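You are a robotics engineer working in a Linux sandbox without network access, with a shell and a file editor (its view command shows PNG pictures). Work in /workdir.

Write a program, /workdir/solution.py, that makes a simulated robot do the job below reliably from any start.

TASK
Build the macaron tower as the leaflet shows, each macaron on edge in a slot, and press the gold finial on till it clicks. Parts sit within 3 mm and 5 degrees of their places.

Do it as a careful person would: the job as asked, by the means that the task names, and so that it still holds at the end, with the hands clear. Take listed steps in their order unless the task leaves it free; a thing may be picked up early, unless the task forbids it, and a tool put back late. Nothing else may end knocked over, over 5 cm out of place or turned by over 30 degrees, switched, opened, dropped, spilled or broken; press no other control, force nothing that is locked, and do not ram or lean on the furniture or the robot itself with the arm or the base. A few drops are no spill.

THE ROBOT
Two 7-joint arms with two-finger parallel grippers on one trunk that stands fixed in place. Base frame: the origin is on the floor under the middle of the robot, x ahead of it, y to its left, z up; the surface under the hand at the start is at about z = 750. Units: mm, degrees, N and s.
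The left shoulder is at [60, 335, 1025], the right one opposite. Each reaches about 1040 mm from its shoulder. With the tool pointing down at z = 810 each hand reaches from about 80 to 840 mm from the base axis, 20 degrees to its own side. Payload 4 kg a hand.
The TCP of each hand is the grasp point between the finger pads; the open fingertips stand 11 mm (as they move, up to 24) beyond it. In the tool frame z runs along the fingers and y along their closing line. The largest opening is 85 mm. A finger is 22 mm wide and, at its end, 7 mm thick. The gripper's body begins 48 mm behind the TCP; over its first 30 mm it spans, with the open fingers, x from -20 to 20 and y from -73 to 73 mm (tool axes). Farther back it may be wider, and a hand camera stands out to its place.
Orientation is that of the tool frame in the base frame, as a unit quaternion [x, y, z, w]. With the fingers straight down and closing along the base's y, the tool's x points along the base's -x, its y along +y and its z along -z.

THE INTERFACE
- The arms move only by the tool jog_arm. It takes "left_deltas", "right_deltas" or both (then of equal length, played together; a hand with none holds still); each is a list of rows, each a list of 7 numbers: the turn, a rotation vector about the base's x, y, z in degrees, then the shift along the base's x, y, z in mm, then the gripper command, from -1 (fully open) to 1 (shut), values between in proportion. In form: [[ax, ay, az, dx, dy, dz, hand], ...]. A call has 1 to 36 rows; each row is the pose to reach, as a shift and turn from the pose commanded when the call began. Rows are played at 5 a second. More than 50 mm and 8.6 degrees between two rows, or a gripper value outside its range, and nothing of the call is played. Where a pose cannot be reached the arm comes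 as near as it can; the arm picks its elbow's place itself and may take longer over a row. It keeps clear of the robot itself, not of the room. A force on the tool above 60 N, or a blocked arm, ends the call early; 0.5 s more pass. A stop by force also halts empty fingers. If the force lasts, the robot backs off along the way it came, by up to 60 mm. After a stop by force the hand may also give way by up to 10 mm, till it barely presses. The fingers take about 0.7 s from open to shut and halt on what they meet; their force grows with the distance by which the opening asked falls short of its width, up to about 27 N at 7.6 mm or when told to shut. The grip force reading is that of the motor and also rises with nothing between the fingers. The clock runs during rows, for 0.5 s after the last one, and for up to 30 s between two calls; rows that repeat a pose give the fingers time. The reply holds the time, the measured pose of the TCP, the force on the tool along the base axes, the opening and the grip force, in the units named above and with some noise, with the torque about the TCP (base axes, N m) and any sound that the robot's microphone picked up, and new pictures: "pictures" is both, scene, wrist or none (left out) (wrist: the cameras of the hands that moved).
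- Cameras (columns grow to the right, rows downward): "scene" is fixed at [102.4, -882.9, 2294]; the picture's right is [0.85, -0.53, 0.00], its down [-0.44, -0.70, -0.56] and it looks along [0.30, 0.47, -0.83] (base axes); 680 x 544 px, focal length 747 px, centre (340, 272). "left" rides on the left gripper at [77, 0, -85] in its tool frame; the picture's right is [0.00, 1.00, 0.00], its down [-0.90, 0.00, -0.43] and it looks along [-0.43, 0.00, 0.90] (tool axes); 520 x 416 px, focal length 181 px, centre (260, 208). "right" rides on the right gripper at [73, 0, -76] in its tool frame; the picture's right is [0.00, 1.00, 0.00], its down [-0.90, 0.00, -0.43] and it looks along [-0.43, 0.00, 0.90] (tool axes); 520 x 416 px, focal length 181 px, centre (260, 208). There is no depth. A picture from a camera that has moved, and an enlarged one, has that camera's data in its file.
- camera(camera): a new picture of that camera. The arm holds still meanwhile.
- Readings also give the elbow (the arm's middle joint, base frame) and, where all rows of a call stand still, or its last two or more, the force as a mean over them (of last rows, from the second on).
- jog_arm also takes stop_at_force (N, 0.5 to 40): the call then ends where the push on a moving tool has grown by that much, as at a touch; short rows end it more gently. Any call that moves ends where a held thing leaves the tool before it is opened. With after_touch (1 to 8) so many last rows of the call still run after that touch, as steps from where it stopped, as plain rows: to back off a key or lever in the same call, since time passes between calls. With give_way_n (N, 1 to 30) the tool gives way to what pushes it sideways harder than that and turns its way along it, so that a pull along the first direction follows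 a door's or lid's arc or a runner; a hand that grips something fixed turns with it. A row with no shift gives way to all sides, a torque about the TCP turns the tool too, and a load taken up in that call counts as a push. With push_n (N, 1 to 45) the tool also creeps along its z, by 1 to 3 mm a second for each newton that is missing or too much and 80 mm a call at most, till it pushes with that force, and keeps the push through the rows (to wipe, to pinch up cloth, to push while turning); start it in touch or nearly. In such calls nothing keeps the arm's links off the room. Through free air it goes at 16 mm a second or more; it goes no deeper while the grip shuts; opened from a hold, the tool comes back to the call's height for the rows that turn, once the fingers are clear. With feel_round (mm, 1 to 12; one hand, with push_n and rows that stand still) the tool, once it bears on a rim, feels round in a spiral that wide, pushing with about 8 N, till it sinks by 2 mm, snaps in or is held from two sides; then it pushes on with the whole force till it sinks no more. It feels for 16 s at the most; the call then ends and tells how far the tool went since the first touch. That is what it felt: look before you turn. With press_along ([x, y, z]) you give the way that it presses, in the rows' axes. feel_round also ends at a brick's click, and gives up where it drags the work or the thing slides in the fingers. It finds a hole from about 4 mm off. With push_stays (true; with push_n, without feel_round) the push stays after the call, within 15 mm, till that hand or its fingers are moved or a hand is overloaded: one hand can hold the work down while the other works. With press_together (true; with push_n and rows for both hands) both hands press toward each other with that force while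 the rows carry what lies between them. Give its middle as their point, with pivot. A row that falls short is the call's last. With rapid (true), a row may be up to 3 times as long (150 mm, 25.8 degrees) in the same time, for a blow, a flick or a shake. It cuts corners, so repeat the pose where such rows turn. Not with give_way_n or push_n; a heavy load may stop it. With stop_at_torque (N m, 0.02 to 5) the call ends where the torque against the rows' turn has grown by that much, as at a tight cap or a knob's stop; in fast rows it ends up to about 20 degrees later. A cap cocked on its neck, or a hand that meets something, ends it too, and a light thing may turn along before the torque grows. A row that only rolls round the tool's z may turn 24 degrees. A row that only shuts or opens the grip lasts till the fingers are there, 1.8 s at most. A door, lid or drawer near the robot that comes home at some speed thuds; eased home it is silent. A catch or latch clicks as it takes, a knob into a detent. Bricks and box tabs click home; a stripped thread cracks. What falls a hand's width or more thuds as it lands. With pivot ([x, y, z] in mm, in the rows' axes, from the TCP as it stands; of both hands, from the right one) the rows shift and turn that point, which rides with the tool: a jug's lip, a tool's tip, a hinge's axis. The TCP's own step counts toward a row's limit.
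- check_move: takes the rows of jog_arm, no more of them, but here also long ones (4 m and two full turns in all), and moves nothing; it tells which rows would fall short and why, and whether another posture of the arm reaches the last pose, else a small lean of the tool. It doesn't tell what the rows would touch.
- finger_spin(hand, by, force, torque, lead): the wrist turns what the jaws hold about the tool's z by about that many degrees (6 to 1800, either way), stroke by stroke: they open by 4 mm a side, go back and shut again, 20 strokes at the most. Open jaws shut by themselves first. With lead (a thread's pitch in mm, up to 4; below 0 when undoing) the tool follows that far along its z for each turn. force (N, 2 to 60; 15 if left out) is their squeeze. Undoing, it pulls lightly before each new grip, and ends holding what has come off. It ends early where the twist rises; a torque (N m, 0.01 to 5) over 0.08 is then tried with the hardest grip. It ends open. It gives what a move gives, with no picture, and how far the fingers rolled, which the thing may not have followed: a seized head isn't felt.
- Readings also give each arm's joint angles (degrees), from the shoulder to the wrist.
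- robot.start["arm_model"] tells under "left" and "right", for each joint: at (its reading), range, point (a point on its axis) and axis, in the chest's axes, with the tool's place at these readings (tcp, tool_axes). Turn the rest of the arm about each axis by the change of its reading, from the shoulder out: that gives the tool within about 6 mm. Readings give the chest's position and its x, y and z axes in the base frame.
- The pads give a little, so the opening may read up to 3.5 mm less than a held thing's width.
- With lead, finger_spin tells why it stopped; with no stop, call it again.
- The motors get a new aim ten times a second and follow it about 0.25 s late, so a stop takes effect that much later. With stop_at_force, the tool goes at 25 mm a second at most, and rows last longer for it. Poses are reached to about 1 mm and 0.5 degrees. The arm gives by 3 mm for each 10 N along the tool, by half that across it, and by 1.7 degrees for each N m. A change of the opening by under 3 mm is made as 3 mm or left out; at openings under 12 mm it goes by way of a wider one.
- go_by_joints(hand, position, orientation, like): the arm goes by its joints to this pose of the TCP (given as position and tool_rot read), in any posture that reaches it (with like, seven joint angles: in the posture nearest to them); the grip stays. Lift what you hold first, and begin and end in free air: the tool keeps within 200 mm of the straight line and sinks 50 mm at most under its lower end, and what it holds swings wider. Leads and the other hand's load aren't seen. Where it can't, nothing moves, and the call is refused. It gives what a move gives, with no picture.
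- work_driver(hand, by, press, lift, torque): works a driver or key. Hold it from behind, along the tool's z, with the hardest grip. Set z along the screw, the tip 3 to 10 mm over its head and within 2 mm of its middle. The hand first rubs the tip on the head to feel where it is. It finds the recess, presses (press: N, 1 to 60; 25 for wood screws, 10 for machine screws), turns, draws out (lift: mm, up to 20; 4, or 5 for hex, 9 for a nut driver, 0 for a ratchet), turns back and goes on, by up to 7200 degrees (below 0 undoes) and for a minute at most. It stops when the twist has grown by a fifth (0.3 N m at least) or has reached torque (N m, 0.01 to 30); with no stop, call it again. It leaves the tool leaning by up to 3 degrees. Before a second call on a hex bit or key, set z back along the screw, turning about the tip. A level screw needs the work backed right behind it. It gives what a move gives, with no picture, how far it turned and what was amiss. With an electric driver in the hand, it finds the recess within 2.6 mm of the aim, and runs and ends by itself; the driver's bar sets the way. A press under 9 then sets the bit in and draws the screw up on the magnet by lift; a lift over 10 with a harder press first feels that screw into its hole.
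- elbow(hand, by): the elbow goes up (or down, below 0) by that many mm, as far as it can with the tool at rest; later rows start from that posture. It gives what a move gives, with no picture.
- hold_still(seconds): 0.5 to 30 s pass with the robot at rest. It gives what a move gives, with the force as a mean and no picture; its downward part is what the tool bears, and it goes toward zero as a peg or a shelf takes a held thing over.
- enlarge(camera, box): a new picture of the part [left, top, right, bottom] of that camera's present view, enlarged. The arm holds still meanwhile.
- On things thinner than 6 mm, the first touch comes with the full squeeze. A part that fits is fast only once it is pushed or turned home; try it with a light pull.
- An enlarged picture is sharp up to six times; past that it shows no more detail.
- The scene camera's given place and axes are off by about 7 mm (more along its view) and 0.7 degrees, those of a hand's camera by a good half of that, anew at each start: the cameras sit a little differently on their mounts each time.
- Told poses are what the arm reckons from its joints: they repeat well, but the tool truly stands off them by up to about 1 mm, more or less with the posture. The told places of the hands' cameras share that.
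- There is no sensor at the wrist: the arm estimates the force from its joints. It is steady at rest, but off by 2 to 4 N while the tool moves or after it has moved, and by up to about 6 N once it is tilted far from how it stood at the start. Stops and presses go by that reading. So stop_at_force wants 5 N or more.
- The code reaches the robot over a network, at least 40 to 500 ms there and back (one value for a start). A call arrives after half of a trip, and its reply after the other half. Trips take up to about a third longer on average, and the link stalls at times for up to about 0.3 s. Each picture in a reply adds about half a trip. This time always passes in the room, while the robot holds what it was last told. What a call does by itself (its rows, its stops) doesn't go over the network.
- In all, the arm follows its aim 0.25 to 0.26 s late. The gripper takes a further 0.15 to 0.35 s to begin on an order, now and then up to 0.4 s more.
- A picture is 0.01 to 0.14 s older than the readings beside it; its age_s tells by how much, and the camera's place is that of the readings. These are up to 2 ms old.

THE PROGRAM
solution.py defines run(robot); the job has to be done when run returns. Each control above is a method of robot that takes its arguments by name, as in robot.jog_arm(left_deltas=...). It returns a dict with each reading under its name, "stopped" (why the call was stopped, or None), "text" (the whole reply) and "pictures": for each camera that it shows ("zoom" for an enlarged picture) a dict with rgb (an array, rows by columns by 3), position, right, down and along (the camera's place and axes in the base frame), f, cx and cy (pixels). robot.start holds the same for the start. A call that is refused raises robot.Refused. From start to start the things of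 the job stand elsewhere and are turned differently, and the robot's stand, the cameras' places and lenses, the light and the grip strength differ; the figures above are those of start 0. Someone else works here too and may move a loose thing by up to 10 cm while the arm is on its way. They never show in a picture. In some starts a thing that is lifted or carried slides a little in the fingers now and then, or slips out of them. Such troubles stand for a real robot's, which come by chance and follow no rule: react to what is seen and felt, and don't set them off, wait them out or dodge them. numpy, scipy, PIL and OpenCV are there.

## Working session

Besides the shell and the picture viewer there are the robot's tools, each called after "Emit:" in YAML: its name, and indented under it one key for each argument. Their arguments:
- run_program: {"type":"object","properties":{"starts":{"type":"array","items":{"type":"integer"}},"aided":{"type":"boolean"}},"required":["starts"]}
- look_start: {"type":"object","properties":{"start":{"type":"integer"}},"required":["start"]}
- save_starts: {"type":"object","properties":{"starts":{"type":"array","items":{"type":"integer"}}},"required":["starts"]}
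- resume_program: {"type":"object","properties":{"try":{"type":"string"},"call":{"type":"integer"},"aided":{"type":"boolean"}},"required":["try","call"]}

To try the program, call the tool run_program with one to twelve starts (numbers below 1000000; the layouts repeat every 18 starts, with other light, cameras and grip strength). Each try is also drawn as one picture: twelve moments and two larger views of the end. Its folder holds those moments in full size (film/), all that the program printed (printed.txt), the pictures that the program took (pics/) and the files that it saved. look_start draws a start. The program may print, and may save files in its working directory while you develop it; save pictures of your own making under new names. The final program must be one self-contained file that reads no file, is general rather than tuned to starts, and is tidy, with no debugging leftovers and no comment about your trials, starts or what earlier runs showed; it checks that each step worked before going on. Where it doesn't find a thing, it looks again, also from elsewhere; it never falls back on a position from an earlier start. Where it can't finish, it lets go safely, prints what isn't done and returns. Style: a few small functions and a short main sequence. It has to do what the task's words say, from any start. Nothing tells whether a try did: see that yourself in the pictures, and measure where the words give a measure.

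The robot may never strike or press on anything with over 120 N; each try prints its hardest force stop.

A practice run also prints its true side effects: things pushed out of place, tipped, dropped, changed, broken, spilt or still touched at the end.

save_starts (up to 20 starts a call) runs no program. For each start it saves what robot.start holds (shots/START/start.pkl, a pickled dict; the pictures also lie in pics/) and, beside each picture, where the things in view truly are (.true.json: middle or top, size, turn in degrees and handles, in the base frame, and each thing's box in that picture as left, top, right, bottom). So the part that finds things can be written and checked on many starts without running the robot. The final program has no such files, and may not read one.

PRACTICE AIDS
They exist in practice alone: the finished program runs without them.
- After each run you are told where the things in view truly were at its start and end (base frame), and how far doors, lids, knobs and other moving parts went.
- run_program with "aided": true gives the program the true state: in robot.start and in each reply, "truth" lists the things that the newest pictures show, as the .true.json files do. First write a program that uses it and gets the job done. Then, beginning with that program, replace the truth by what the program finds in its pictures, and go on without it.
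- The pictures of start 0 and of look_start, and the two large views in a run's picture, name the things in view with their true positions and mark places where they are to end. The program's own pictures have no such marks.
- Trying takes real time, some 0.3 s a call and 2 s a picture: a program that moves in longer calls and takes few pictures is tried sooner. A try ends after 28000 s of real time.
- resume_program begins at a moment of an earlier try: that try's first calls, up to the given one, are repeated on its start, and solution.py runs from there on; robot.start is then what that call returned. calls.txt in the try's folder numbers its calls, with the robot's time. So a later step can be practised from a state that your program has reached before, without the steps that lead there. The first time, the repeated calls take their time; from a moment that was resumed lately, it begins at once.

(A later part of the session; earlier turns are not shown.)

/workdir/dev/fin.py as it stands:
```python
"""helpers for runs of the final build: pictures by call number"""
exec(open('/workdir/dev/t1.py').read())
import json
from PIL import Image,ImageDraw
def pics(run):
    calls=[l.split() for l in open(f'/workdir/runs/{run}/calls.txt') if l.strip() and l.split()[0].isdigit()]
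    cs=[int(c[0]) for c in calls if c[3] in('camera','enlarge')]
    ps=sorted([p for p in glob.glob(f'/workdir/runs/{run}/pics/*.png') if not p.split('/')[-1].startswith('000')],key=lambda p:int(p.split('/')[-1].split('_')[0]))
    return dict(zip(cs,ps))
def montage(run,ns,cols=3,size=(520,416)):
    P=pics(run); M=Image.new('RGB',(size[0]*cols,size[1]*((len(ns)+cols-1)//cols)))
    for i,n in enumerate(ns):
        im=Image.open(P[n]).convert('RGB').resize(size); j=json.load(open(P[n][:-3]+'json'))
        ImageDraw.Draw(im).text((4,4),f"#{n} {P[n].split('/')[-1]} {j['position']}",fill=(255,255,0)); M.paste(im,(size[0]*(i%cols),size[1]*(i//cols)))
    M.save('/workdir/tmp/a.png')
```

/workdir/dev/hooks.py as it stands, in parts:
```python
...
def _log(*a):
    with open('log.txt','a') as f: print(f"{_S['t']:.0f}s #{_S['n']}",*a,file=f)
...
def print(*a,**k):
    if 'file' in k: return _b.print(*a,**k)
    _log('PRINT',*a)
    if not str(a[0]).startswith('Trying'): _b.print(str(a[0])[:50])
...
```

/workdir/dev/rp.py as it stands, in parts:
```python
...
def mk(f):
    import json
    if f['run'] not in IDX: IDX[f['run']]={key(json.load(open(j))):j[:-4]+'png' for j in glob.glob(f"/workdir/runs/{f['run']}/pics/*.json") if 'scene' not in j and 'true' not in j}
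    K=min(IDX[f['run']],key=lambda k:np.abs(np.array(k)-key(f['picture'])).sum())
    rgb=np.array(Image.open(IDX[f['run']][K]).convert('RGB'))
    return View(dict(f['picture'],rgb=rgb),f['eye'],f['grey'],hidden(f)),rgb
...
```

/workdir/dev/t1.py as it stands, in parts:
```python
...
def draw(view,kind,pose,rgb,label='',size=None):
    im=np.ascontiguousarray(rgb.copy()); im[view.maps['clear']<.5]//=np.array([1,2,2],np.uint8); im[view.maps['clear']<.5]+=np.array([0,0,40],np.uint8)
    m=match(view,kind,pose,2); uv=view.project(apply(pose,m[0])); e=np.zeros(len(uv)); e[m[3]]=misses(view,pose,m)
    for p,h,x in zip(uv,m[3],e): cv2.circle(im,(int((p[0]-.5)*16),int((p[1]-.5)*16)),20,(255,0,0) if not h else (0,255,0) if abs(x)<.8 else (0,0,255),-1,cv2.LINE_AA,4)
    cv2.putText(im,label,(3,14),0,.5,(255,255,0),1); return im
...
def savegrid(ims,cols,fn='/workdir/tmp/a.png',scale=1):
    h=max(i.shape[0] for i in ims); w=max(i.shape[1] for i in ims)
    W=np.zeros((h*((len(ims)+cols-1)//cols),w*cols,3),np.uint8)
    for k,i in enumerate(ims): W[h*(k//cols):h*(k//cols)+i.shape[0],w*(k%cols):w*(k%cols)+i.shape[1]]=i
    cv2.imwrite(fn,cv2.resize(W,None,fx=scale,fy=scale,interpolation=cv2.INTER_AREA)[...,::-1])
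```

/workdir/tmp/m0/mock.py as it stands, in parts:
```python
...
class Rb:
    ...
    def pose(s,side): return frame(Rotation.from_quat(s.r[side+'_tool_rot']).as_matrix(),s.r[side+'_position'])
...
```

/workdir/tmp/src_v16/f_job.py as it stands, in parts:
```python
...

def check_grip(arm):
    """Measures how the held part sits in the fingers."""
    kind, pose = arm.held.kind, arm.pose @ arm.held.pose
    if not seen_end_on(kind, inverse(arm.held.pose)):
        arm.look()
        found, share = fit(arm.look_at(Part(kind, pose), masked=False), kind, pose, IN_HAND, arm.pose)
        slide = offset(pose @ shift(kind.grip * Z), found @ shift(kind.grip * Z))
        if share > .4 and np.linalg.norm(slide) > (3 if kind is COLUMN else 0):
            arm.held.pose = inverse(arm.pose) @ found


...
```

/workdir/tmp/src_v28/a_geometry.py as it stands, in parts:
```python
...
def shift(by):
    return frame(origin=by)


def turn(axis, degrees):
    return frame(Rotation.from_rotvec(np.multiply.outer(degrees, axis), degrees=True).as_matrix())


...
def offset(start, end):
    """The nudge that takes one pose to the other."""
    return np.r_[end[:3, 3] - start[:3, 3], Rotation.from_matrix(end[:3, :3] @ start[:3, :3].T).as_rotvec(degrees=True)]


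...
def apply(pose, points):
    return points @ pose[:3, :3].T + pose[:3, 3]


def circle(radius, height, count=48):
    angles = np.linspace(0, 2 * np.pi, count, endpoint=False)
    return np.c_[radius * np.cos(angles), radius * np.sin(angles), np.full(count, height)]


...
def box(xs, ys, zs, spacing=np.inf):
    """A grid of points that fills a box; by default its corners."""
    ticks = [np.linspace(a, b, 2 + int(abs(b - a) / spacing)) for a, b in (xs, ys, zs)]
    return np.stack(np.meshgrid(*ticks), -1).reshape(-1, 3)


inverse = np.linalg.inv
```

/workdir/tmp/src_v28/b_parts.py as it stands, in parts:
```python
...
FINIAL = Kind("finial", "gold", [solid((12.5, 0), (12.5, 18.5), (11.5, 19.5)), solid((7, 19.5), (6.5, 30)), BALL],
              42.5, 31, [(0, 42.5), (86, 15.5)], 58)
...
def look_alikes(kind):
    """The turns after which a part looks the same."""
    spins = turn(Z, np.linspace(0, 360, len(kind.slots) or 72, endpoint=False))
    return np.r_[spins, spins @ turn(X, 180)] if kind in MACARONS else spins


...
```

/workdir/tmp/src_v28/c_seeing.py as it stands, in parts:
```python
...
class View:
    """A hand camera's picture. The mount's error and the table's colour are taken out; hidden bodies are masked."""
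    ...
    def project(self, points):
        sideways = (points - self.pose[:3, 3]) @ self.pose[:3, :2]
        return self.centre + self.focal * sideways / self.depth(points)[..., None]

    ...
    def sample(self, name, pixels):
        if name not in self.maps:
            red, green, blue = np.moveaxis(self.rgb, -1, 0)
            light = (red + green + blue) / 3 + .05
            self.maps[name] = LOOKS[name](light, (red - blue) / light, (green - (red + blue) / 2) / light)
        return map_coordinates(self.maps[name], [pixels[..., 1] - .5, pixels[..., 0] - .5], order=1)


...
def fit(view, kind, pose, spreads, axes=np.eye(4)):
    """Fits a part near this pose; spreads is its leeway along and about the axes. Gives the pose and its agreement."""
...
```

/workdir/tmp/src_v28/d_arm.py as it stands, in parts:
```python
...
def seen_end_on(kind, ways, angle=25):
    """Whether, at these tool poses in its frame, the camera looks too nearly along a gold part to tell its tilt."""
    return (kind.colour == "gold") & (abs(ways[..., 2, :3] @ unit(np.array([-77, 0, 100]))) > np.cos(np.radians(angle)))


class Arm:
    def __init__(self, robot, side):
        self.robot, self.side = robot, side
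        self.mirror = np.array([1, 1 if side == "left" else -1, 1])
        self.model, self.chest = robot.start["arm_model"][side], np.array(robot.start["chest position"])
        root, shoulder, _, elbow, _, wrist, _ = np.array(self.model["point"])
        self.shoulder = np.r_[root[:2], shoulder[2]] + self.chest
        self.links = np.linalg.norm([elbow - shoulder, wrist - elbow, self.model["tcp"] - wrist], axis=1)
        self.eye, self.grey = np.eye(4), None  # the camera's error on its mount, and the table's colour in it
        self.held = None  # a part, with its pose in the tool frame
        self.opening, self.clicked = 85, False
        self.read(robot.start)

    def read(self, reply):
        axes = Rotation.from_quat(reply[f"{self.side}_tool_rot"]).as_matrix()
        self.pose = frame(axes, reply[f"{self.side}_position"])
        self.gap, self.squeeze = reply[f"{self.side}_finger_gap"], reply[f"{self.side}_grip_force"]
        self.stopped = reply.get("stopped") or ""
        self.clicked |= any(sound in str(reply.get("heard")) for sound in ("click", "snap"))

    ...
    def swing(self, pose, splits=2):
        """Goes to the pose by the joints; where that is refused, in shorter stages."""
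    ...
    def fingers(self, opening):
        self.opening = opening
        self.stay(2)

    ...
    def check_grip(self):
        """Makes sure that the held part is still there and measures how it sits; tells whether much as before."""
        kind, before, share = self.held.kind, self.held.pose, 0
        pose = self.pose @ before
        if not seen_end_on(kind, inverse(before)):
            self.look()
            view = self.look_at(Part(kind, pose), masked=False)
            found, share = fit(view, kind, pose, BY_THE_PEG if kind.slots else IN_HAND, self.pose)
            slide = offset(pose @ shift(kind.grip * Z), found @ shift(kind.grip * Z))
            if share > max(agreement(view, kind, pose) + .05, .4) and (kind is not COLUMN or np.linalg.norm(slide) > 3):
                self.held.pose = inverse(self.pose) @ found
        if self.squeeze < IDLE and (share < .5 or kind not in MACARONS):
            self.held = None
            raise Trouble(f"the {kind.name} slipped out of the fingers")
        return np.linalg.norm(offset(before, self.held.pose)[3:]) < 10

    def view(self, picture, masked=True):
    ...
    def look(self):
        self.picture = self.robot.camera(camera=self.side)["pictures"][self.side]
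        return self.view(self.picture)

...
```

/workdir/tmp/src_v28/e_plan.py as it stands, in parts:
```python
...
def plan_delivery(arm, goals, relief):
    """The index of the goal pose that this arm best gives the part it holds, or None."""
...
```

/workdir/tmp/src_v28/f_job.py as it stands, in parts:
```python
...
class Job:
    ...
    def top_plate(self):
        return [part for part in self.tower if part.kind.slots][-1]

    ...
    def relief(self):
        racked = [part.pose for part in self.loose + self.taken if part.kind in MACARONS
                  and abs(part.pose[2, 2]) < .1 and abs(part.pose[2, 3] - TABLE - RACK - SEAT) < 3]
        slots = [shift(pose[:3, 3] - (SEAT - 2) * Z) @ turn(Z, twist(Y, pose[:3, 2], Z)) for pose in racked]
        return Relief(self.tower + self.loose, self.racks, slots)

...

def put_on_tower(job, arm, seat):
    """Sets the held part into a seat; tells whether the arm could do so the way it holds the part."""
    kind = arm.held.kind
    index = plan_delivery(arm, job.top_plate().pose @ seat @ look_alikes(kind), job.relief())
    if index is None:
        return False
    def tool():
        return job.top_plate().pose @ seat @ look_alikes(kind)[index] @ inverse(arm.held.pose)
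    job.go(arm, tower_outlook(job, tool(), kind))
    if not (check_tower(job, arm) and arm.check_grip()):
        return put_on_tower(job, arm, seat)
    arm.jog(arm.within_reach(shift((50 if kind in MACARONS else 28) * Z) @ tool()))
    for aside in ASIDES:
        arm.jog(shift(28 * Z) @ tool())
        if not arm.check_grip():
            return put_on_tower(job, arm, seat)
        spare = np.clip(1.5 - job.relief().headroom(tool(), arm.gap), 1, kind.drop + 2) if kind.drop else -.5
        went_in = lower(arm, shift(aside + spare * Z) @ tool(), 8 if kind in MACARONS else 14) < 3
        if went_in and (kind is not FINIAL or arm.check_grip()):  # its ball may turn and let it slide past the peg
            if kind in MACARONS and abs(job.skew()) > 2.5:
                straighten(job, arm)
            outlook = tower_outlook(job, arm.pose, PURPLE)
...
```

```bash
cd /workdir && python3 - <<'E'
f='src/f_job.py'; s=open(f).read()
s=s.replace('''def put_on_tower(job, arm, seat):
''','''def socket_shows(arm):
    """Whether the held gold part's socket is where it is thought to be; it may have swung far round in the fingers."""
    view, socket = arm.look(), apply(arm.pose @ arm.held.pose, box((-6, 6), (-6, 6), (4, 16), 3))
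    return view.sample("gilt", view.project(socket)).mean() > .5


def put_on_tower(job, arm, seat):
''')
old='''            return put_on_tower(job, arm, seat)
        spare ='''
assert s.count(old)==1
s=s.replace(old,'''            return put_on_tower(job, arm, seat)
        if kind.colour == "gold" and not socket_shows(arm):
            return False
        spare =''')
open(f,'w').write(s)
E
cat > tmp/sock.py <<'E'
exec(open('/workdir/dev/fin.py').read())
P=pics('053_start552')
def load(n):
    j=json.load(open(P[n][:-3]+'json')); j['rgb']=np.array(Image.open(P[n]).convert('RGB')); return j
for n,g in (782,771),(839,828):
    grey=np.median(load(g)['rgb'][50:200,300:400].reshape(-1,3),0).astype(np.float32)
    v=View(load(n),np.eye(4),grey,[]); pose=shift([663,-9,891.8+20+28])
    print(n,v.sample('gilt',v.project(apply(pose,box((-6,6),(-6,6),(4,16),3)))).mean())
E
python3 tmp/sock.py; grep -n -E "look|check_grip" dev/mock.py | cut -c1-160
cat >> dev/hooks.py <<'E'
_ss=socket_shows
def socket_shows(arm):
    v=arm.look(); _log('SOCKET',arm.held.kind.name,round(float(v.sample('gilt',v.project(apply(arm.pose@arm.held.pose,box((-6,6),(-6,6),(4,16),3)))).mean()),2)); return _ss(arm)
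E
cat > tmp/swing.py <<'E'

# make the belief about the held finial wrong once, as if it had swung in the fingers
_SW={'done':False}
_pot=put_on_tower
def put_on_tower(job,arm,seat):
    if arm.held.kind is FINIAL and not _SW['done']:
        _SW['done']=True; true=arm.held.pose; c=apply(true,FINIAL.grip*Z)
        for a in (70,-70,55,-55,45,-45):
            arm.held.pose=shift(c)@turn(Y,a)@shift(-c)@true
            if not seen_end_on(FINIAL,inverse(arm.held.pose)) and plan_delivery(arm,job.top_plate().pose@seat@look_alikes(FINIAL),job.relief()) is not None:
                _log('SWUNG',a); break
        else: arm.held.pose=true
    return _pot(job,arm,seat)
E
dev/build.sh tmp/swing.py
```

```text
782 0.0017682811
839 1.0
41:        if k is BASE: base=Part(BASE,min(resting(BASE,BASE.stances[0],c,t['yaw']-90)@look_alikes(BASE),key=lambda p:p[0,0]))
1321 solution.py
```

Emit:
run_program:
  starts: [12,4,9]
  aided: true

```text
start 12: the program ran to its end; ended at 929 s after 825 calls; force stops 0; side effects: none; picture: runs/054_start12/film.png
truly, at the start (base frame, mm): tower base middle [662.0, -8.0, 773.0], turned 102.0 degrees; tower column middle [707.0, 394.0, 776.0], turned -32.0 degrees; large tier middle [858.0, 271.0, 768.0], turned -84.0 degrees; tower column middle [599.0, -386.0, 776.0], turned 95.0 degrees; small tier middle [853.0, -297.0, 768.0], turned -86.0 degrees; purple macaron middle [627.0, 272.0, 780.0], turned 2.0 degrees; purple macaron middle [612.0, -234.0, 780.0], turned -1.0 degrees; purple macaron middle [706.0, 160.0, 780.0], turned 2.0 degrees; purple macaron middle [687.0, -177.0, 780.0], turned -1.0 degrees; purple macaron middle [632.0, 156.0, 780.0], turned 2.0 degrees; teal macaron middle [686.0, -235.0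, 780.0], turned -1.0 degrees; teal macaron middle [630.0, 214.0, 780.0], turned 2.0 degrees; teal macaron middle [701.0, 275.0, 780.0], turned 2.0 degrees; teal macaron middle [612.0, -292.0, 780.0], turned -1.0 degrees; white macaron middle [613.0, -176.0, 780.0], turned -1.0 degrees; white macaron middle [703.0, 218.0, 780.0], turned 2.0 degrees
truly, at the end (base frame, mm): tower base middle [662.0, -8.0, 773.0], turned 102.0 degrees; large tier middle [661.0, -7.0, 842.0], turned -114.0 degrees; small tier middle [662.0, -7.0, 906.0], turned -112.0 degrees; purple macaron middle [598.0, 20.0, 784.0], turned -24.0 degrees; purple macaron middle [615.0, -60.0, 784.0], turned 48.0 degrees; purple macaron middle [696.0, -67.0, 784.0], turned -60.0 degrees; teal macaron middle [613.0, 14.0, 848.0], turned -24.0 degrees; teal macaron middle [709.0, -29.0, 848.0], turned -24.0 degrees; teal macaron middle [639.0, -55.0, 848.0], turned 66.0 degrees; white macaron middle [692.0, 17.0, 912.0], turned 38.0 degrees; white macaron middle [626.0, 7.0, 912.0], turned -22.0 degrees; white macaron middle [668.0, -48.0, 912.0], turned 98.0 degrees; tower finial middle [662.0, -7.0, 941.0], turned -94.0 degrees; macaron rack middle [649.0, -234.0, 763.0], turned -91.0 degrees
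The tower is built.

start 4: the program ran to its end; ended at 1196 s after 830 calls; force stops 0; side effects: none; picture: runs/054_start4/film.png
truly, at the start (base frame, mm): tower base middle [574.0, -3.0, 773.0], turned -100.0 degrees; tower column middle [739.0, 282.0, 776.0], turned -176.0 degrees; large tier middle [815.0, 93.0, 768.0], turned -79.0 degrees; tower column middle [676.0, -419.0, 776.0], turned 96.0 degrees; small tier middle [798.0, -327.0, 768.0], turned -75.0 degrees; purple macaron middle [594.0, 298.0, 780.0], turned -7.0 degrees; purple macaron middle [566.0, -221.0, 780.0], turned -2.0 degrees; purple macaron middle [653.0, 174.0, 780.0], turned -7.0 degrees; purple macaron middle [642.0, -165.0, 780.0], turned -2.0 degrees; purple macaron middle [580.0, 183.0, 780.0], turned -7.0 degrees; teal macaron middle [640.0, -223.0, 780.0], turned -2.0 degrees; teal macaron middle [587.0, 241.0, 780.0], turned -7.0 degrees; teal macaron middle [668.0, 289.0, 780.0], turned -7.0 degrees; teal macaron middle [564.0, -278.0, 780.0], turned -2.0 degrees; white macaron middle [568.0, -163.0, 780.0], turned -2.0 degrees; white macaron middle [660.0, 231.0, 780.0], turned -7.0 degrees
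truly, at the end (base frame, mm): tower base middle [574.0, -3.0, 773.0], turned -100.0 degrees; large tier middle [575.0, -3.0, 842.0], turned -101.0 degrees; small tier middle [575.0, -2.0, 906.0], turned 20.0 degrees; purple macaron middle [639.0, 27.0, 784.0], turned 26.0 degrees; purple macaron middle [541.0, -64.0, 784.0], turned 62.0 degrees; purple macaron middle [504.0, 9.0, 784.0], turned -10.0 degrees; purple macaron middle [622.0, -54.0, 784.0], turned -46.0 degrees; purple macaron middle [565.0, 66.0, 784.0], turned -83.0 degrees; teal macaron middle [565.0, -55.0, 848.0], turned 79.0 degrees; teal macaron middle [586.0, 49.0, 848.0], turned -101.0 degrees; teal macaron middle [523.0, 7.0, 848.0], turned -12.0 degrees; teal macaron middle [630.0, -13.0, 848.0], turned -11.0 degrees; white macaron middle [535.0, 4.0, 912.0], turned -10.0 degrees; white macaron middle [590.0, -41.0, 912.0], turned -70.0 degrees; white macaron middle [601.0, 30.0, 912.0], turned 50.0 degrees; tower finial middle [575.0, -2.0, 941.0], turned -165.0 degrees
The tower is built.

start 9: the program ran to its end; ended at 1228 s after 881 calls; force stops 0; side effects: none; picture: runs/054_start9/film.png
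truly, at the start (base frame, mm): tower base middle [595.0, -15.0, 773.0], turned 88.0 degrees; tower column middle [687.0, 387.0, 776.0], turned -25.0 degrees; large tier middle [865.0, 342.0, 768.0], turned -82.0 degrees; tower column middle [489.0, -381.0, 776.0], turned 93.0 degrees; small tier middle [769.0, -319.0, 768.0], turned 5.0 degrees; purple macaron middle [572.0, 286.0, 780.0], turned 4.0 degrees; purple macaron middle [527.0, -257.0, 780.0], turned -5.0 degrees; purple macaron middle [653.0, 175.0, 780.0], turned 4.0 degrees; purple macaron middle [606.0, -207.0, 780.0], turned -5.0 degrees; purple macaron middle [579.0, 170.0, 780.0], turned 4.0 degrees; teal macaron middle [601.0, -264.0, 780.0], turned -5.0 degrees; teal macaron middle [576.0, 228.0, 780.0], turned 4.0 degrees; teal macaron middle [646.0, 291.0, 780.0], turned 4.0 degrees; teal macaron middle [522.0, -315.0, 780.0], turned -5.0 degrees; white macaron middle [533.0, -200.0, 780.0], turned -5.0 degrees; white macaron middle [649.0, 233.0, 780.0], turned 4.0 degrees
truly, at the end (base frame, mm): tower base middle [595.0, -15.0, 773.0], turned 88.0 degrees; tower column middle [595.0, -15.0, 810.0], turned -73.0 degrees; large tier middle [596.0, -15.0, 842.0], turned -146.0 degrees; tower column middle [596.0, -15.0, 874.0], turned 47.0 degrees; small tier middle [596.0, -15.0, 906.0], turned 65.0 degrees; purple macaron middle [541.0, 29.0, 784.0], turned -39.0 degrees; purple macaron middle [615.0, -84.0, 784.0], turned 106.0 degrees; purple macaron middle [619.0, 50.0, 784.0], turned -110.0 degrees; purple macaron middle [538.0, -54.0, 784.0], turned 35.0 degrees; purple macaron middle [664.0, -18.0, 784.0], turned -2.0 degrees; teal macaron middle [551.0, -45.0, 848.0], turned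 35.0 degrees; teal macaron middle [567.0, 28.0, 848.0], turned -56.0 degrees; teal macaron middle [626.0, -62.0, 848.0], turned -56.0 degrees; teal macaron middle [640.0, 14.0, 848.0], turned 34.0 degrees; white macaron middle [632.0, -31.0, 912.0], turned -25.0 degrees; white macaron middle [593.0, 24.0, 912.0], turned -85.0 degrees
The tower is built.
```

```bash
cd /workdir; for s in 12 4 9; do echo == $s; grep -E "SWUNG|SOCKET|TROUBLE|CHOOSE finial|thud|click" runs/054_start$s/log.txt | sed 's/  */ /g' | cut -c1-110; done
```

```text
== 12
390s #367 SOCKET column 1.0
639s #595 SOCKET column 1.0
824s #758 CHOOSE finial right cost 0.22 seat 0 at [ 702. -404.6 765.5] lean 4 camz 0.07 head -24 width 31 dept
860s #779 CHOOSE finial right cost 2.60 seat 0 at [448.4 -4.9 765.5] lean 46 camz 0.72 head -60 width 31 depth
896s #804 SOCKET finial 1.0
== 4
495s #358 SOCKET column 1.0
805s #582 SOCKET column 0.99
1024s #739 CHOOSE finial left cost 8.67 seat 0 at [ 815.7 -100.7 765.5] lean 35 camz -0.57 head 144 width 58 d
1075s #761 CHOOSE finial right cost 3.22 seat 0 at [400. -4.9 765.5] lean 31 camz 0.52 head -20 width 31 depth
1126s #785 CHOOSE finial right cost 0.31 seat 0 at [400. -4.9 792.5] lean 5 camz 0.09 head 110 width 31 depth 
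1162s #809 SOCKET finial 0.97
== 9
474s #354 SOCKET column 1.0
777s #582 SOCKET column 1.0
995s #744 CHOOSE finial right cost 6.33 seat 0 at [ 762.6 -200.1 765.5] lean 11 camz 0.17 head 9 width 58 dept
1005s #749 CHOOSE finial right cost 0.80 seat 0 at [ 762. -200.1 765.5] lean 24 camz -0.41 head 115 width 31 d
1029s #762 SWUNG -70
1052s #778 SOCKET finial 0.62
1060s #784 jog r [596.8 -22.2 965.3] F [1.7, 2.7, 2.1] gap 44.0 0.0 q [ 14 41 2 72 -39 67 -82] elb -267 {'hear
1064s #788 TROUBLE the finial is not in its place
1112s #813 CHOOSE finial right cost 1.51 seat 0 at [ 652.9 -147.9 765.5] lean 31 camz 0.52 head 102 width 31 d
1158s #835 CHOOSE finial right cost 0.28 seat 0 at [419.4 -4.9 792.5] lean 5 camz 0.09 head 100 width 31 depth
1194s #860 SOCKET finial 0.98
```

```bash
cd /workdir && awk '/SWUNG/{f=1} f' runs/054_start9/log.txt | grep -E "FIT check_grip|SOCKET|LOWER|SEAT" | head -9 | sed 's/  */ /g' | cut -c1-170; cat > tmp/s9.py <<'E'
exec(open('/workdir/dev/rp.py').read().split('def show')[0])
F=[f for f in load('054_start9') if f['who']=='check_grip' and 760<f['n']<790]
ims=[]
for f in F:
    v,rgb=mk(f); im=draw(v,FINIAL,f['pose'],rgb,f"#{f['n']} {f['share']:.2f}")
    for p in v.project(apply(f['pose'],box((-6,6),(-6,6),(4,16),3))): cv2.circle(im,(int(p[0]),int(p[1])),1,(0,255,255),-1)
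    ims.append(im)
savegrid(ims,5,scale=.7)
E
python3 tmp/s9.py
```

```text
1047s #773 FIT check_grip 0.43 79 d [-0.9 -0.1 0.9 -0. -5. 0. ] finial [ 599. -67.1 1012.3] tilt 5.1 az -87
1052s #777 FIT check_grip 0.41 78 d [ 0.2 -0. -0. -0.1 1.1 0. ] finial [596.4 -14.5 969.3] tilt 0.9 az 94
1052s #778 SOCKET finial 0.62
1058s #781 LOWER short 0.0 off [0. 0.1 0. 0.1 0. 0.2] cpu 0.0
1058s #783 FIT check_grip 0.42 80 d [-0.1 -0.1 0. -0.1 1. 0. ] finial [596.4 -14.3 940.5] tilt 0.8 az 95
1064s #788 SEAT 0.09 79 finial [596. -13.8 941.1] tilt 0.2 az -111
1073s #791 SEAT 0.02 59 finial [596.2 -14.4 940.9] tilt 0.2 az -106
1073s #794 SEAT 0.85 87 white macaron [563.2 -38.2 911.8] tilt 91.1 az 124 | err [-67.8 -7.2 -0.2] tyaw -25.0 ttilt 90
1073s #795 SEAT 0.89 87 white macaron [631.6 -31.6 911.8] tilt 90.4 az -115 | err [ 0.6 -0.6 -0.2] tyaw -25.0 ttilt 90
```

View /workdir/tmp/a.png

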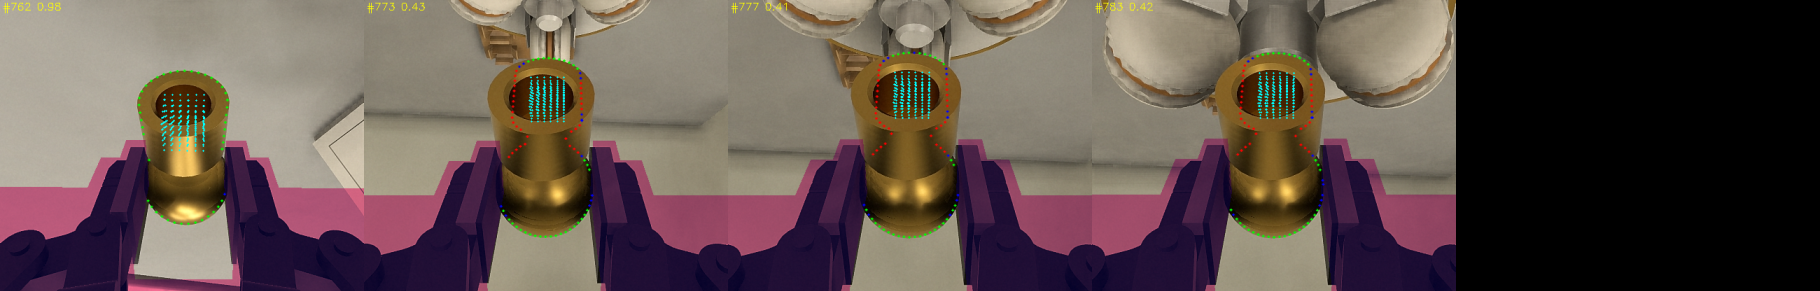

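```bash
cd /workdir && cat > tmp/sock2.py <<'E'
exec(open('/workdir/dev/fin.py').read())
P=pics('053_start552')
def load(n):
    j=json.load(open(P[n][:-3]+'json')); j['rgb']=np.array(Image.open(P[n]).convert('RGB')); return j
ims=[]
for n,g,h in (783,771,28),(787,771,0),(840,828,28),(844,828,0):
    grey=np.median(load(g)['rgb'][50:200,300:400].reshape(-1,3),0).astype(np.float32)
    pic=load(n); v=View(pic,np.eye(4),grey,[]); pose=shift([663,-9,891.8+20+h])
    # mask the fingers by their darkness left and right of the ball
    dark=np.uint8(cv2.erode(np.uint8((pic['rgb'].max(2)<135)&(np.ptp(pic['rgb'].astype(int),axis=2)<22)),np.ones((7,7))))
    dark[:150]=0; v.maps['clear']=np.float32(1-cv2.dilate(dark,np.ones((17,17))))
    r=[fit(v,FINIAL,shift([x,y,z])@pose,(3,3,3,1,1,1)) for x in(-4,0,4) for y in(-4,0,4) for z in(-4,0,4)]
    p,s=max(r,key=lambda q:q[1]); print(n,round(s,2),np.round(np.median([q[1] for q in r]),2)); ims.append(draw(v,FINIAL,p,pic['rgb'],f'{n} {s:.2f}'))
savegrid(ims,4,scale=.7)
E
python3 tmp/sock2.py; grep -h "FIT check_grip.* finial" runs/03[5-9]*/log.txt runs/04*/log.txt runs/051*/log.txt | awk '{print $5}' | sort -n | head -30 | tr '\n' ' '
```

```text
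783 0.34 0.27
787 0.31 0.24
840 0.98 0.96
844 0.94 0.94
0.00 0.00 0.00 0.00 0.00 0.02 0.08 0.10 0.29 0.60 0.66 0.69 0.73 0.73 0.73 0.74 0.75 0.75 0.75 0.76 0.76 0.77 0.78 0.78 0.78 0.79 0.79 0.79 0.79 0.79 
```

View /workdir/tmp/a.png

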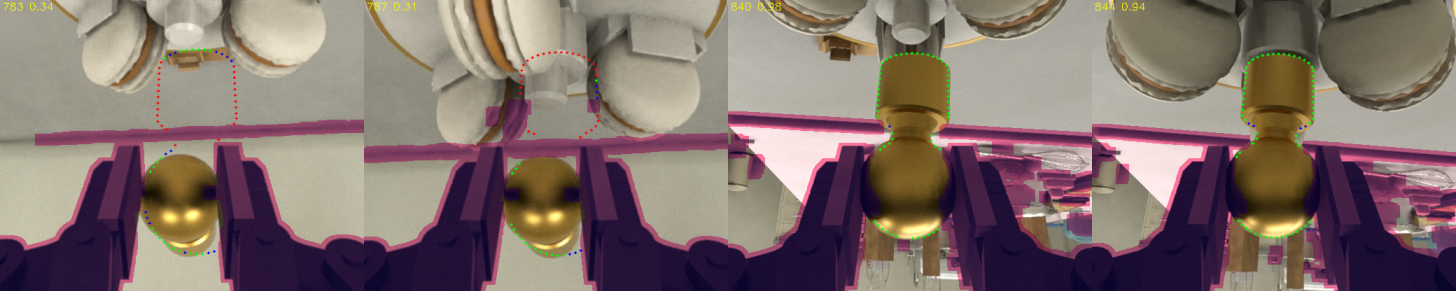

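```bash
cd /workdir && cp tmp/src_v28/f_job.py src/f_job.py && python3 - <<'E'
import glob
f='src/f_job.py'; s=open(f).read()
old='''            return put_on_tower(job, arm, seat)
        spare ='''
assert s.count(old)==1
s=s.replace(old,'''            return put_on_tower(job, arm, seat)
        if arm.in_doubt:
            return False
        spare =''')
open(f,'w').write(s)
f=[p for p in glob.glob('src/*.py') if 'def check_grip' in open(p).read()][0]; s=open(f).read()
old='''        pose = self.pose @ before
        if not seen_end_on(kind, inverse(before)):
'''
assert s.count(old)==1
s=s.replace(old,'''        pose, measurable = self.pose @ before, not seen_end_on(kind, inverse(before))
        if measurable:
''')
old='''        return np.linalg.norm(offset(before, self.held.pose)[3:]) < 10
'''
assert s.count(old)==1
s=s.replace(old,'''        self.in_doubt = kind is FINIAL and measurable and share < .5
'''+old)
old='''        self.held = None  # a part, with its pose in the tool frame
'''
assert s.count(old)==1
s=s.replace(old,old+'''        self.in_doubt = False  # the held finial has swung round its ball too far to be measured
''')
open(f,'w').write(s)
h=open('dev/hooks.py').read(); open('dev/hooks.py','w').write(h[:h.index('_ss=socket_shows')])
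t=open('tmp/swing.py').read()
t=t.replace("_SW['done']=True; true","true").replace("_log('SWUNG',a); break","_log('SWUNG',a); _SW['done']=True; break").replace("(70,-70,55,-55,45,-45)","(90,-90,70,-70,55,-55,45,-45,110,-110)")
open('tmp/swing.py','w').write(t)
E
diff -r tmp/src_v28 src; dev/build.sh tmp/swing.py
```

```text
diff -r tmp/src_v28/d_arm.py src/d_arm.py
25a26
>         self.in_doubt = False  # the held finial has swung round its ball too far to be measured
149,150c150,151
<         pose = self.pose @ before
<         if not seen_end_on(kind, inverse(before)):
---
>         pose, measurable = self.pose @ before, not seen_end_on(kind, inverse(before))
>         if measurable:
159a161
>         self.in_doubt = kind is FINIAL and measurable and share < .5
diff -r tmp/src_v28/f_job.py src/f_job.py
398a399,400
>         if arm.in_doubt:
>             return False
1314 solution.py
```

Emit:
run_program:
  starts: [9,12,4]
  aided: true

```text
start 9: the program ran to its end; ended at 1276 s after 926 calls; force stops 0; side effects: none; picture: runs/055_start9/film.png
truly, at the start (base frame, mm): tower base middle [595.0, -15.0, 773.0], turned 88.0 degrees; tower column middle [687.0, 387.0, 776.0], turned -25.0 degrees; large tier middle [865.0, 342.0, 768.0], turned -82.0 degrees; tower column middle [489.0, -381.0, 776.0], turned 93.0 degrees; small tier middle [769.0, -319.0, 768.0], turned 5.0 degrees; purple macaron middle [572.0, 286.0, 780.0], turned 4.0 degrees; purple macaron middle [527.0, -257.0, 780.0], turned -5.0 degrees; purple macaron middle [653.0, 175.0, 780.0], turned 4.0 degrees; purple macaron middle [606.0, -207.0, 780.0], turned -5.0 degrees; purple macaron middle [579.0, 170.0, 780.0], turned 4.0 degrees; teal macaron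 middle [601.0, -264.0, 780.0], turned -5.0 degrees; teal macaron middle [576.0, 228.0, 780.0], turned 4.0 degrees; teal macaron middle [646.0, 291.0, 780.0], turned 4.0 degrees; teal macaron middle [522.0, -315.0, 780.0], turned -5.0 degrees; white macaron middle [533.0, -200.0, 780.0], turned -5.0 degrees; white macaron middle [649.0, 233.0, 780.0], turned 4.0 degrees
truly, at the end (base frame, mm): tower base middle [595.0, -15.0, 773.0], turned 88.0 degrees; tower column middle [595.0, -15.0, 810.0], turned -81.0 degrees; large tier middle [594.0, -15.0, 842.0], turned -147.0 degrees; tower column middle [595.0, -15.0, 874.0], turned 60.0 degrees; small tier middle [595.0, -16.0, 906.0], turned 63.0 degrees; purple macaron middle [540.0, 30.0, 784.0], turned -39.0 degrees; purple macaron middle [536.0, -55.0, 784.0], turned 35.0 degrees; purple macaron middle [666.0, -19.0, 784.0], turned -2.0 degrees; purple macaron middle [614.0, -84.0, 784.0], turned 105.0 degrees; teal macaron middle [549.0, -45.0, 848.0], turned 34.0 degrees; teal macaron middle [625.0, -61.0, 848.0], turned -57.0 degrees; teal macaron middle [565.0, 29.0, 848.0], turned -57.0 degrees; teal macaron middle [639.0, 14.0, 848.0], turned 34.0 degrees; white macaron middle [560.0, -38.0, 912.0], turned 33.0 degrees; white macaron middle [592.0, 23.0, 912.0], turned -87.0 degrees; white macaron middle [631.0, -34.0, 912.0], turned -27.0 degrees
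The tower is built.

start 12: the program ran to its end; ended at 1068 s after 949 calls; force stops 0; side effects: none; picture: runs/055_start12/film.png
truly, at the start (base frame, mm): tower base middle [662.0, -8.0, 773.0], turned 102.0 degrees; tower column middle [707.0, 394.0, 776.0], turned -32.0 degrees; large tier middle [858.0, 271.0, 768.0], turned -84.0 degrees; tower column middle [599.0, -386.0, 776.0], turned 95.0 degrees; small tier middle [853.0, -297.0, 768.0], turned -86.0 degrees; purple macaron middle [627.0, 272.0, 780.0], turned 2.0 degrees; purple macaron middle [612.0, -234.0, 780.0], turned -1.0 degrees; purple macaron middle [706.0, 160.0, 780.0], turned 2.0 degrees; purple macaron middle [687.0, -177.0, 780.0], turned -1.0 degrees; purple macaron middle [632.0, 156.0, 780.0], turned 2.0 degrees; teal macaron middle [686.0, -235.0, 780.0], turned -1.0 degrees; teal macaron middle [630.0, 214.0, 780.0], turned 2.0 degrees; teal macaron middle [701.0, 275.0, 780.0], turned 2.0 degrees; teal macaron middle [612.0, -292.0, 780.0], turned -1.0 degrees; white macaron middle [613.0, -176.0, 780.0], turned -1.0 degrees; white macaron middle [703.0, 218.0, 780.0], turned 2.0 degrees
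truly, at the end (base frame, mm): tower base middle [662.0, -8.0, 773.0], turned 102.0 degrees; large tier middle [662.0, -8.0, 842.0], turned -113.0 degrees; small tier middle [662.0, -8.0, 906.0], turned -112.0 degrees; purple macaron middle [696.0, -67.0, 784.0], turned -60.0 degrees; purple macaron middle [616.0, -59.0, 784.0], turned 48.0 degrees; purple macaron middle [599.0, 19.0, 784.0], turned -24.0 degrees; teal macaron middle [613.0, 12.0, 848.0], turned -23.0 degrees; teal macaron middle [712.0, -29.0, 848.0], turned -22.0 degrees; teal macaron middle [641.0, -57.0, 848.0], turned 67.0 degrees; white macaron middle [692.0, 16.0, 912.0], turned 38.0 degrees; white macaron middle [627.0, 7.0, 912.0], turned -22.0 degrees; white macaron middle [667.0, -46.0, 912.0], turned -82.0 degrees; tower finial middle [662.0, -8.0, 941.0], turned -93.0 degrees; macaron rack middle [649.0, -234.0, 763.0], turned -91.0 degrees
The tower is built.

start 4: the program ran to its end; ended at 1529 s after 1013 calls; force stops 0; side effects: none; picture: runs/055_start4/film.png
truly, at the start (base frame, mm): tower base middle [574.0, -3.0, 773.0], turned -100.0 degrees; tower column middle [739.0, 282.0, 776.0], turned -176.0 degrees; large tier middle [815.0, 93.0, 768.0], turned -79.0 degrees; tower column middle [676.0, -419.0, 776.0], turned 96.0 degrees; small tier middle [798.0, -327.0, 768.0], turned -75.0 degrees; purple macaron middle [594.0, 298.0, 780.0], turned -7.0 degrees; purple macaron middle [566.0, -221.0, 780.0], turned -2.0 degrees; purple macaron middle [653.0, 174.0, 780.0], turned -7.0 degrees; purple macaron middle [642.0, -165.0, 780.0], turned -2.0 degrees; purple macaron middle [580.0, 183.0, 780.0], turned -7.0 degrees; teal macaron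 middle [640.0, -223.0, 780.0], turned -2.0 degrees; teal macaron middle [587.0, 241.0, 780.0], turned -7.0 degrees; teal macaron middle [668.0, 289.0, 780.0], turned -7.0 degrees; teal macaron middle [564.0, -278.0, 780.0], turned -2.0 degrees; white macaron middle [568.0, -163.0, 780.0], turned -2.0 degrees; white macaron middle [660.0, 231.0, 780.0], turned -7.0 degrees
truly, at the end (base frame, mm): tower base middle [574.0, -3.0, 773.0], turned -100.0 degrees; large tier middle [574.0, -3.0, 842.0], turned -100.0 degrees; small tier middle [575.0, -3.0, 906.0], turned 20.0 degrees; purple macaron middle [639.0, 28.0, 784.0], turned 26.0 degrees; purple macaron middle [540.0, -66.0, 784.0], turned 61.0 degrees; purple macaron middle [504.0, 9.0, 784.0], turned -10.0 degrees; purple macaron middle [622.0, -53.0, 784.0], turned -46.0 degrees; purple macaron middle [565.0, 67.0, 784.0], turned -82.0 degrees; teal macaron middle [565.0, -57.0, 848.0], turned 79.0 degrees; teal macaron middle [521.0, 6.0, 848.0], turned -9.0 degrees; teal macaron middle [584.0, 49.0, 848.0], turned -100.0 degrees; white macaron middle [534.0, 3.0, 912.0], turned -10.0 degrees; white macaron middle [589.0, -41.0, 912.0], turned -70.0 degrees; white macaron middle [600.0, 29.0, 912.0], turned 50.0 degrees; tower finial middle [562.0, 24.0, 917.0], turned 84.0 degrees; macaron rack middle [603.0, -222.0, 763.0], turned -92.0 degrees
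Stopped: the finial is out of sight. Not done: set
```

```bash
cd /workdir; for s in 9 12 4; do echo == $s; awk '/SWUNG/{f=1} f' runs/055_start$s/log.txt | grep -E "SWUNG|FIT check_grip|TROUBLE|CHOOSE|thud|click|LOWER" | sed 's/  */ /g' | cut -c1-90; done
```

```text
== 9
1085s #801 SWUNG -90
1102s #811 FIT check_grip 0.41 78 d [ 1.6 -0. -0.7 -0.1 10.9 0.1] finial [ 594.2 -22.9 102
1106s #816 FIT check_grip 0.41 76 d [-0. -0.1 -0. -0. 1. 0. ] finial [ 596.5 -46.9 1019.4]
1111s #820 FIT check_grip 0.42 76 d [-0.1 -0.1 0.7 -0. 1.3 0. ] finial [594.8 -15.8 968.2]
1117s #825 FIT check_grip 0.45 75 d [-0.9 0.1 -0.2 -0.1 1.1 0. ] finial [419.7 -4.4 839.6]
1124s #827 LOWER short -0.7 off [-0.2 -0.6 -0.7 0.1 0.4 0.2] cpu 0.0
1127s #829 CHOOSE finial right cost 0.28 seat 0 at [419.4 -4.9 792.5] lean 5 camz 0.09 hea
1148s #838 LOWER short 0.4 off [-0.1 0.6 0.4 0. 0.2 -0.2] cpu 0.0
1152s #842 FIT check_grip 0.51 57 d [-0.4 -0. 1. 0. -1.6 0. ] finial [417.5 -9.5 796.3] ti
1158s #848 FIT check_grip 0.80 45 d [ -0.3 0.1 1.2 -0. -20.3 -0. ] finial [ 540.4 -54.7 10
1171s #855 LOWER short 0.3 off [ 0.4 0.2 0.3 0.2 0.2 -0.1] cpu 0.0
1176s #860 TROUBLE the finial is not in its place
1217s #883 CHOOSE finial right cost 0.28 seat 0 at [597.6 -54.9 934.4] lean 5 camz 0.09 he
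1231s #892 LOWER short -0.1 off [ 0.6 0.7 -0.1 -0. 0.1 -0. ] cpu 0.0
1234s #896 FIT check_grip 0.94 63 d [-0.4 0.2 1.3 0.2 1. 0. ] finial [597. -55.2 964.8] ti
1239s #902 FIT check_grip 0.94 64 d [-0.3 0.1 -0.4 0.2 -0. 0. ] finial [ 549.9 -47.8 1010.
1243s #906 FIT check_grip 0.95 64 d [-0.5 0.1 -0.2 0.4 -0. 0. ] finial [594.2 -16.8 970. ]
1248s #908 LOWER short 1.1 off [ 0.1 -0.1 1.1 0.1 0.1 -0.1] cpu 0.0
1248s #910 FIT check_grip 0.88 64 d [-0.8 0.2 0.2 0.2 0.6 0. ] finial [593.9 -17. 941.3] t
1266s #921 LOWER short 9.2 off [ 0.6 0.9 9.2 0.1 -0.3 -0. ] cpu 0.0
== 12
891s #832 SWUNG 110
897s #838 FIT check_grip 0.51 74 d [-0.4 0.3 0.8 -0. 2.9 -0. ] finial [ 660.6 -11.5 1020.9
900s #842 FIT check_grip 0.47 73 d [ 0. 0.2 0.1 0.2 9.8 -0.1] finial [660.5 -9. 968.9] til
906s #847 FIT check_grip 0.43 76 d [-0.3 -0.1 0.5 0. 0.1 -0. ] finial [448.6 -4.6 838.2] t
911s #849 LOWER short 0.7 off [ 0.5 0.2 0.7 -0.1 0.1 0.1] cpu 0.0
914s #851 CHOOSE finial right cost 0.60 seat 0 at [448.4 -4.9 792.5] lean 25 camz -0.42 he
922s #857 TROUBLE the finial is not where it was
965s #882 CHOOSE finial right cost 1.65 seat 0 at [433.6 6.7 765.5] lean 36 camz 0.59 head
987s #892 LOWER short -0.1 off [ 0.7 0.3 -0.1 0. 0.4 -0.1] cpu 0.0
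990s #896 FIT check_grip 0.97 77 d [ 0.6 0.3 -0.6 -0. -0.2 0.1] finial [420.2 15.1 810.4] 
1002s #902 FIT check_grip 0.92 77 d [-1.4 0.4 -1. -0.3 -2.5 0.3] finial [447.5 -4.3 840.4]
1008s #904 LOWER short 0.5 off [ 0.7 0.1 0.5 -0.1 -0.1 -0.3] cpu 0.0
1010s #906 CHOOSE finial right cost 0.59 seat 0 at [448.4 -4.9 792.5] lean 25 camz -0.42 h
1025s #915 LOWER short 0.4 off [-0.6 -0.5 0.4 0.2 -0.1 -0.2] cpu 0.0
1028s #919 FIT check_grip 0.95 75 d [-0.1 0.4 0.7 -0.5 0.6 0.2] finial [449.8 -6.1 823.1] 
1032s #925 FIT check_grip 0.76 76 d [ 0.1 0.3 0.6 -0.2 1.4 0.1] finial [ 658. -25.6 1019. 
1035s #929 FIT check_grip 0.83 76 d [-0.4 0.2 -0.8 0.2 -0.4 -0.1] finial [661.1 -6.8 969.9
1040s #931 LOWER short 2.1 off [-0.3 -0.4 2.1 0.1 -0.3 -0.3] cpu 0.0
1040s #933 FIT check_grip 0.91 75 d [ 0.5 0.2 -0.4 0.2 -0.5 -0.1] finial [660.6 -7.6 942.3
1059s #944 LOWER short 9.5 off [ 0.5 0.4 9.5 0.4 -0.5 -0.1] cpu 0.0
== 4
1101s #776 SWUNG -55
1107s #782 FIT check_grip 0.61 54 d [ 0.2 -0. 0.4 0.1 -11.7 0. ] finial [ 530.7 16.6 1012.
1111s #787 FIT check_grip 0.59 59 d [ 0.2 -0.1 0.3 -0.1 2.7 -0. ] finial [ 534.2 52.1 1001
1116s #791 FIT check_grip 0.58 57 d [ 0.5 -0.1 -0.1 0. 2.4 -0. ] finial [576.1 -3.6 969.3]
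1121s #793 LOWER short -0.0 off [-0. 0.1 -0. 0.1 0.2 0.1] cpu 0.0
1121s #795 FIT check_grip 0.58 55 d [ 0.3 -0. -0.5 -0.1 2.5 -0. ] finial [576. -3.7 940.4]
1127s #800 TROUBLE the finial is not in its place
1192s #834 TROUBLE the finial is out of sight
1258s #869 TROUBLE the finial is out of sight
1324s #904 TROUBLE the finial is out of sight
1391s #940 TROUBLE the finial is out of sight
1457s #976 TROUBLE the finial is out of sight
1523s #1011 TROUBLE the finial is out of sight
1523s #1011 TROUBLE the finial is out of sight
```

```bash
cd /workdir && ls && wc -l tmp/final_v28.py && diff -r src tmp/src_v28; grep -c -E 'truth|pickle|_log' tmp/final_v28.py
```

```text
dev
pics
runs
shots
solution.py
src
start0
tmp
1204 tmp/final_v28.py
diff -r src/d_arm.py tmp/src_v28/d_arm.py
26d25
<         self.in_doubt = False  # the held finial has swung round its ball too far to be measured
150,151c149,150
<         pose, measurable = self.pose @ before, not seen_end_on(kind, inverse(before))
<         if measurable:
---
>         pose = self.pose @ before
>         if not seen_end_on(kind, inverse(before)):
161d159
<         self.in_doubt = kind is FINIAL and measurable and share < .5
diff -r src/f_job.py tmp/src_v28/f_job.py
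399,400d398
<         if arm.in_doubt:
<             return False
0
```

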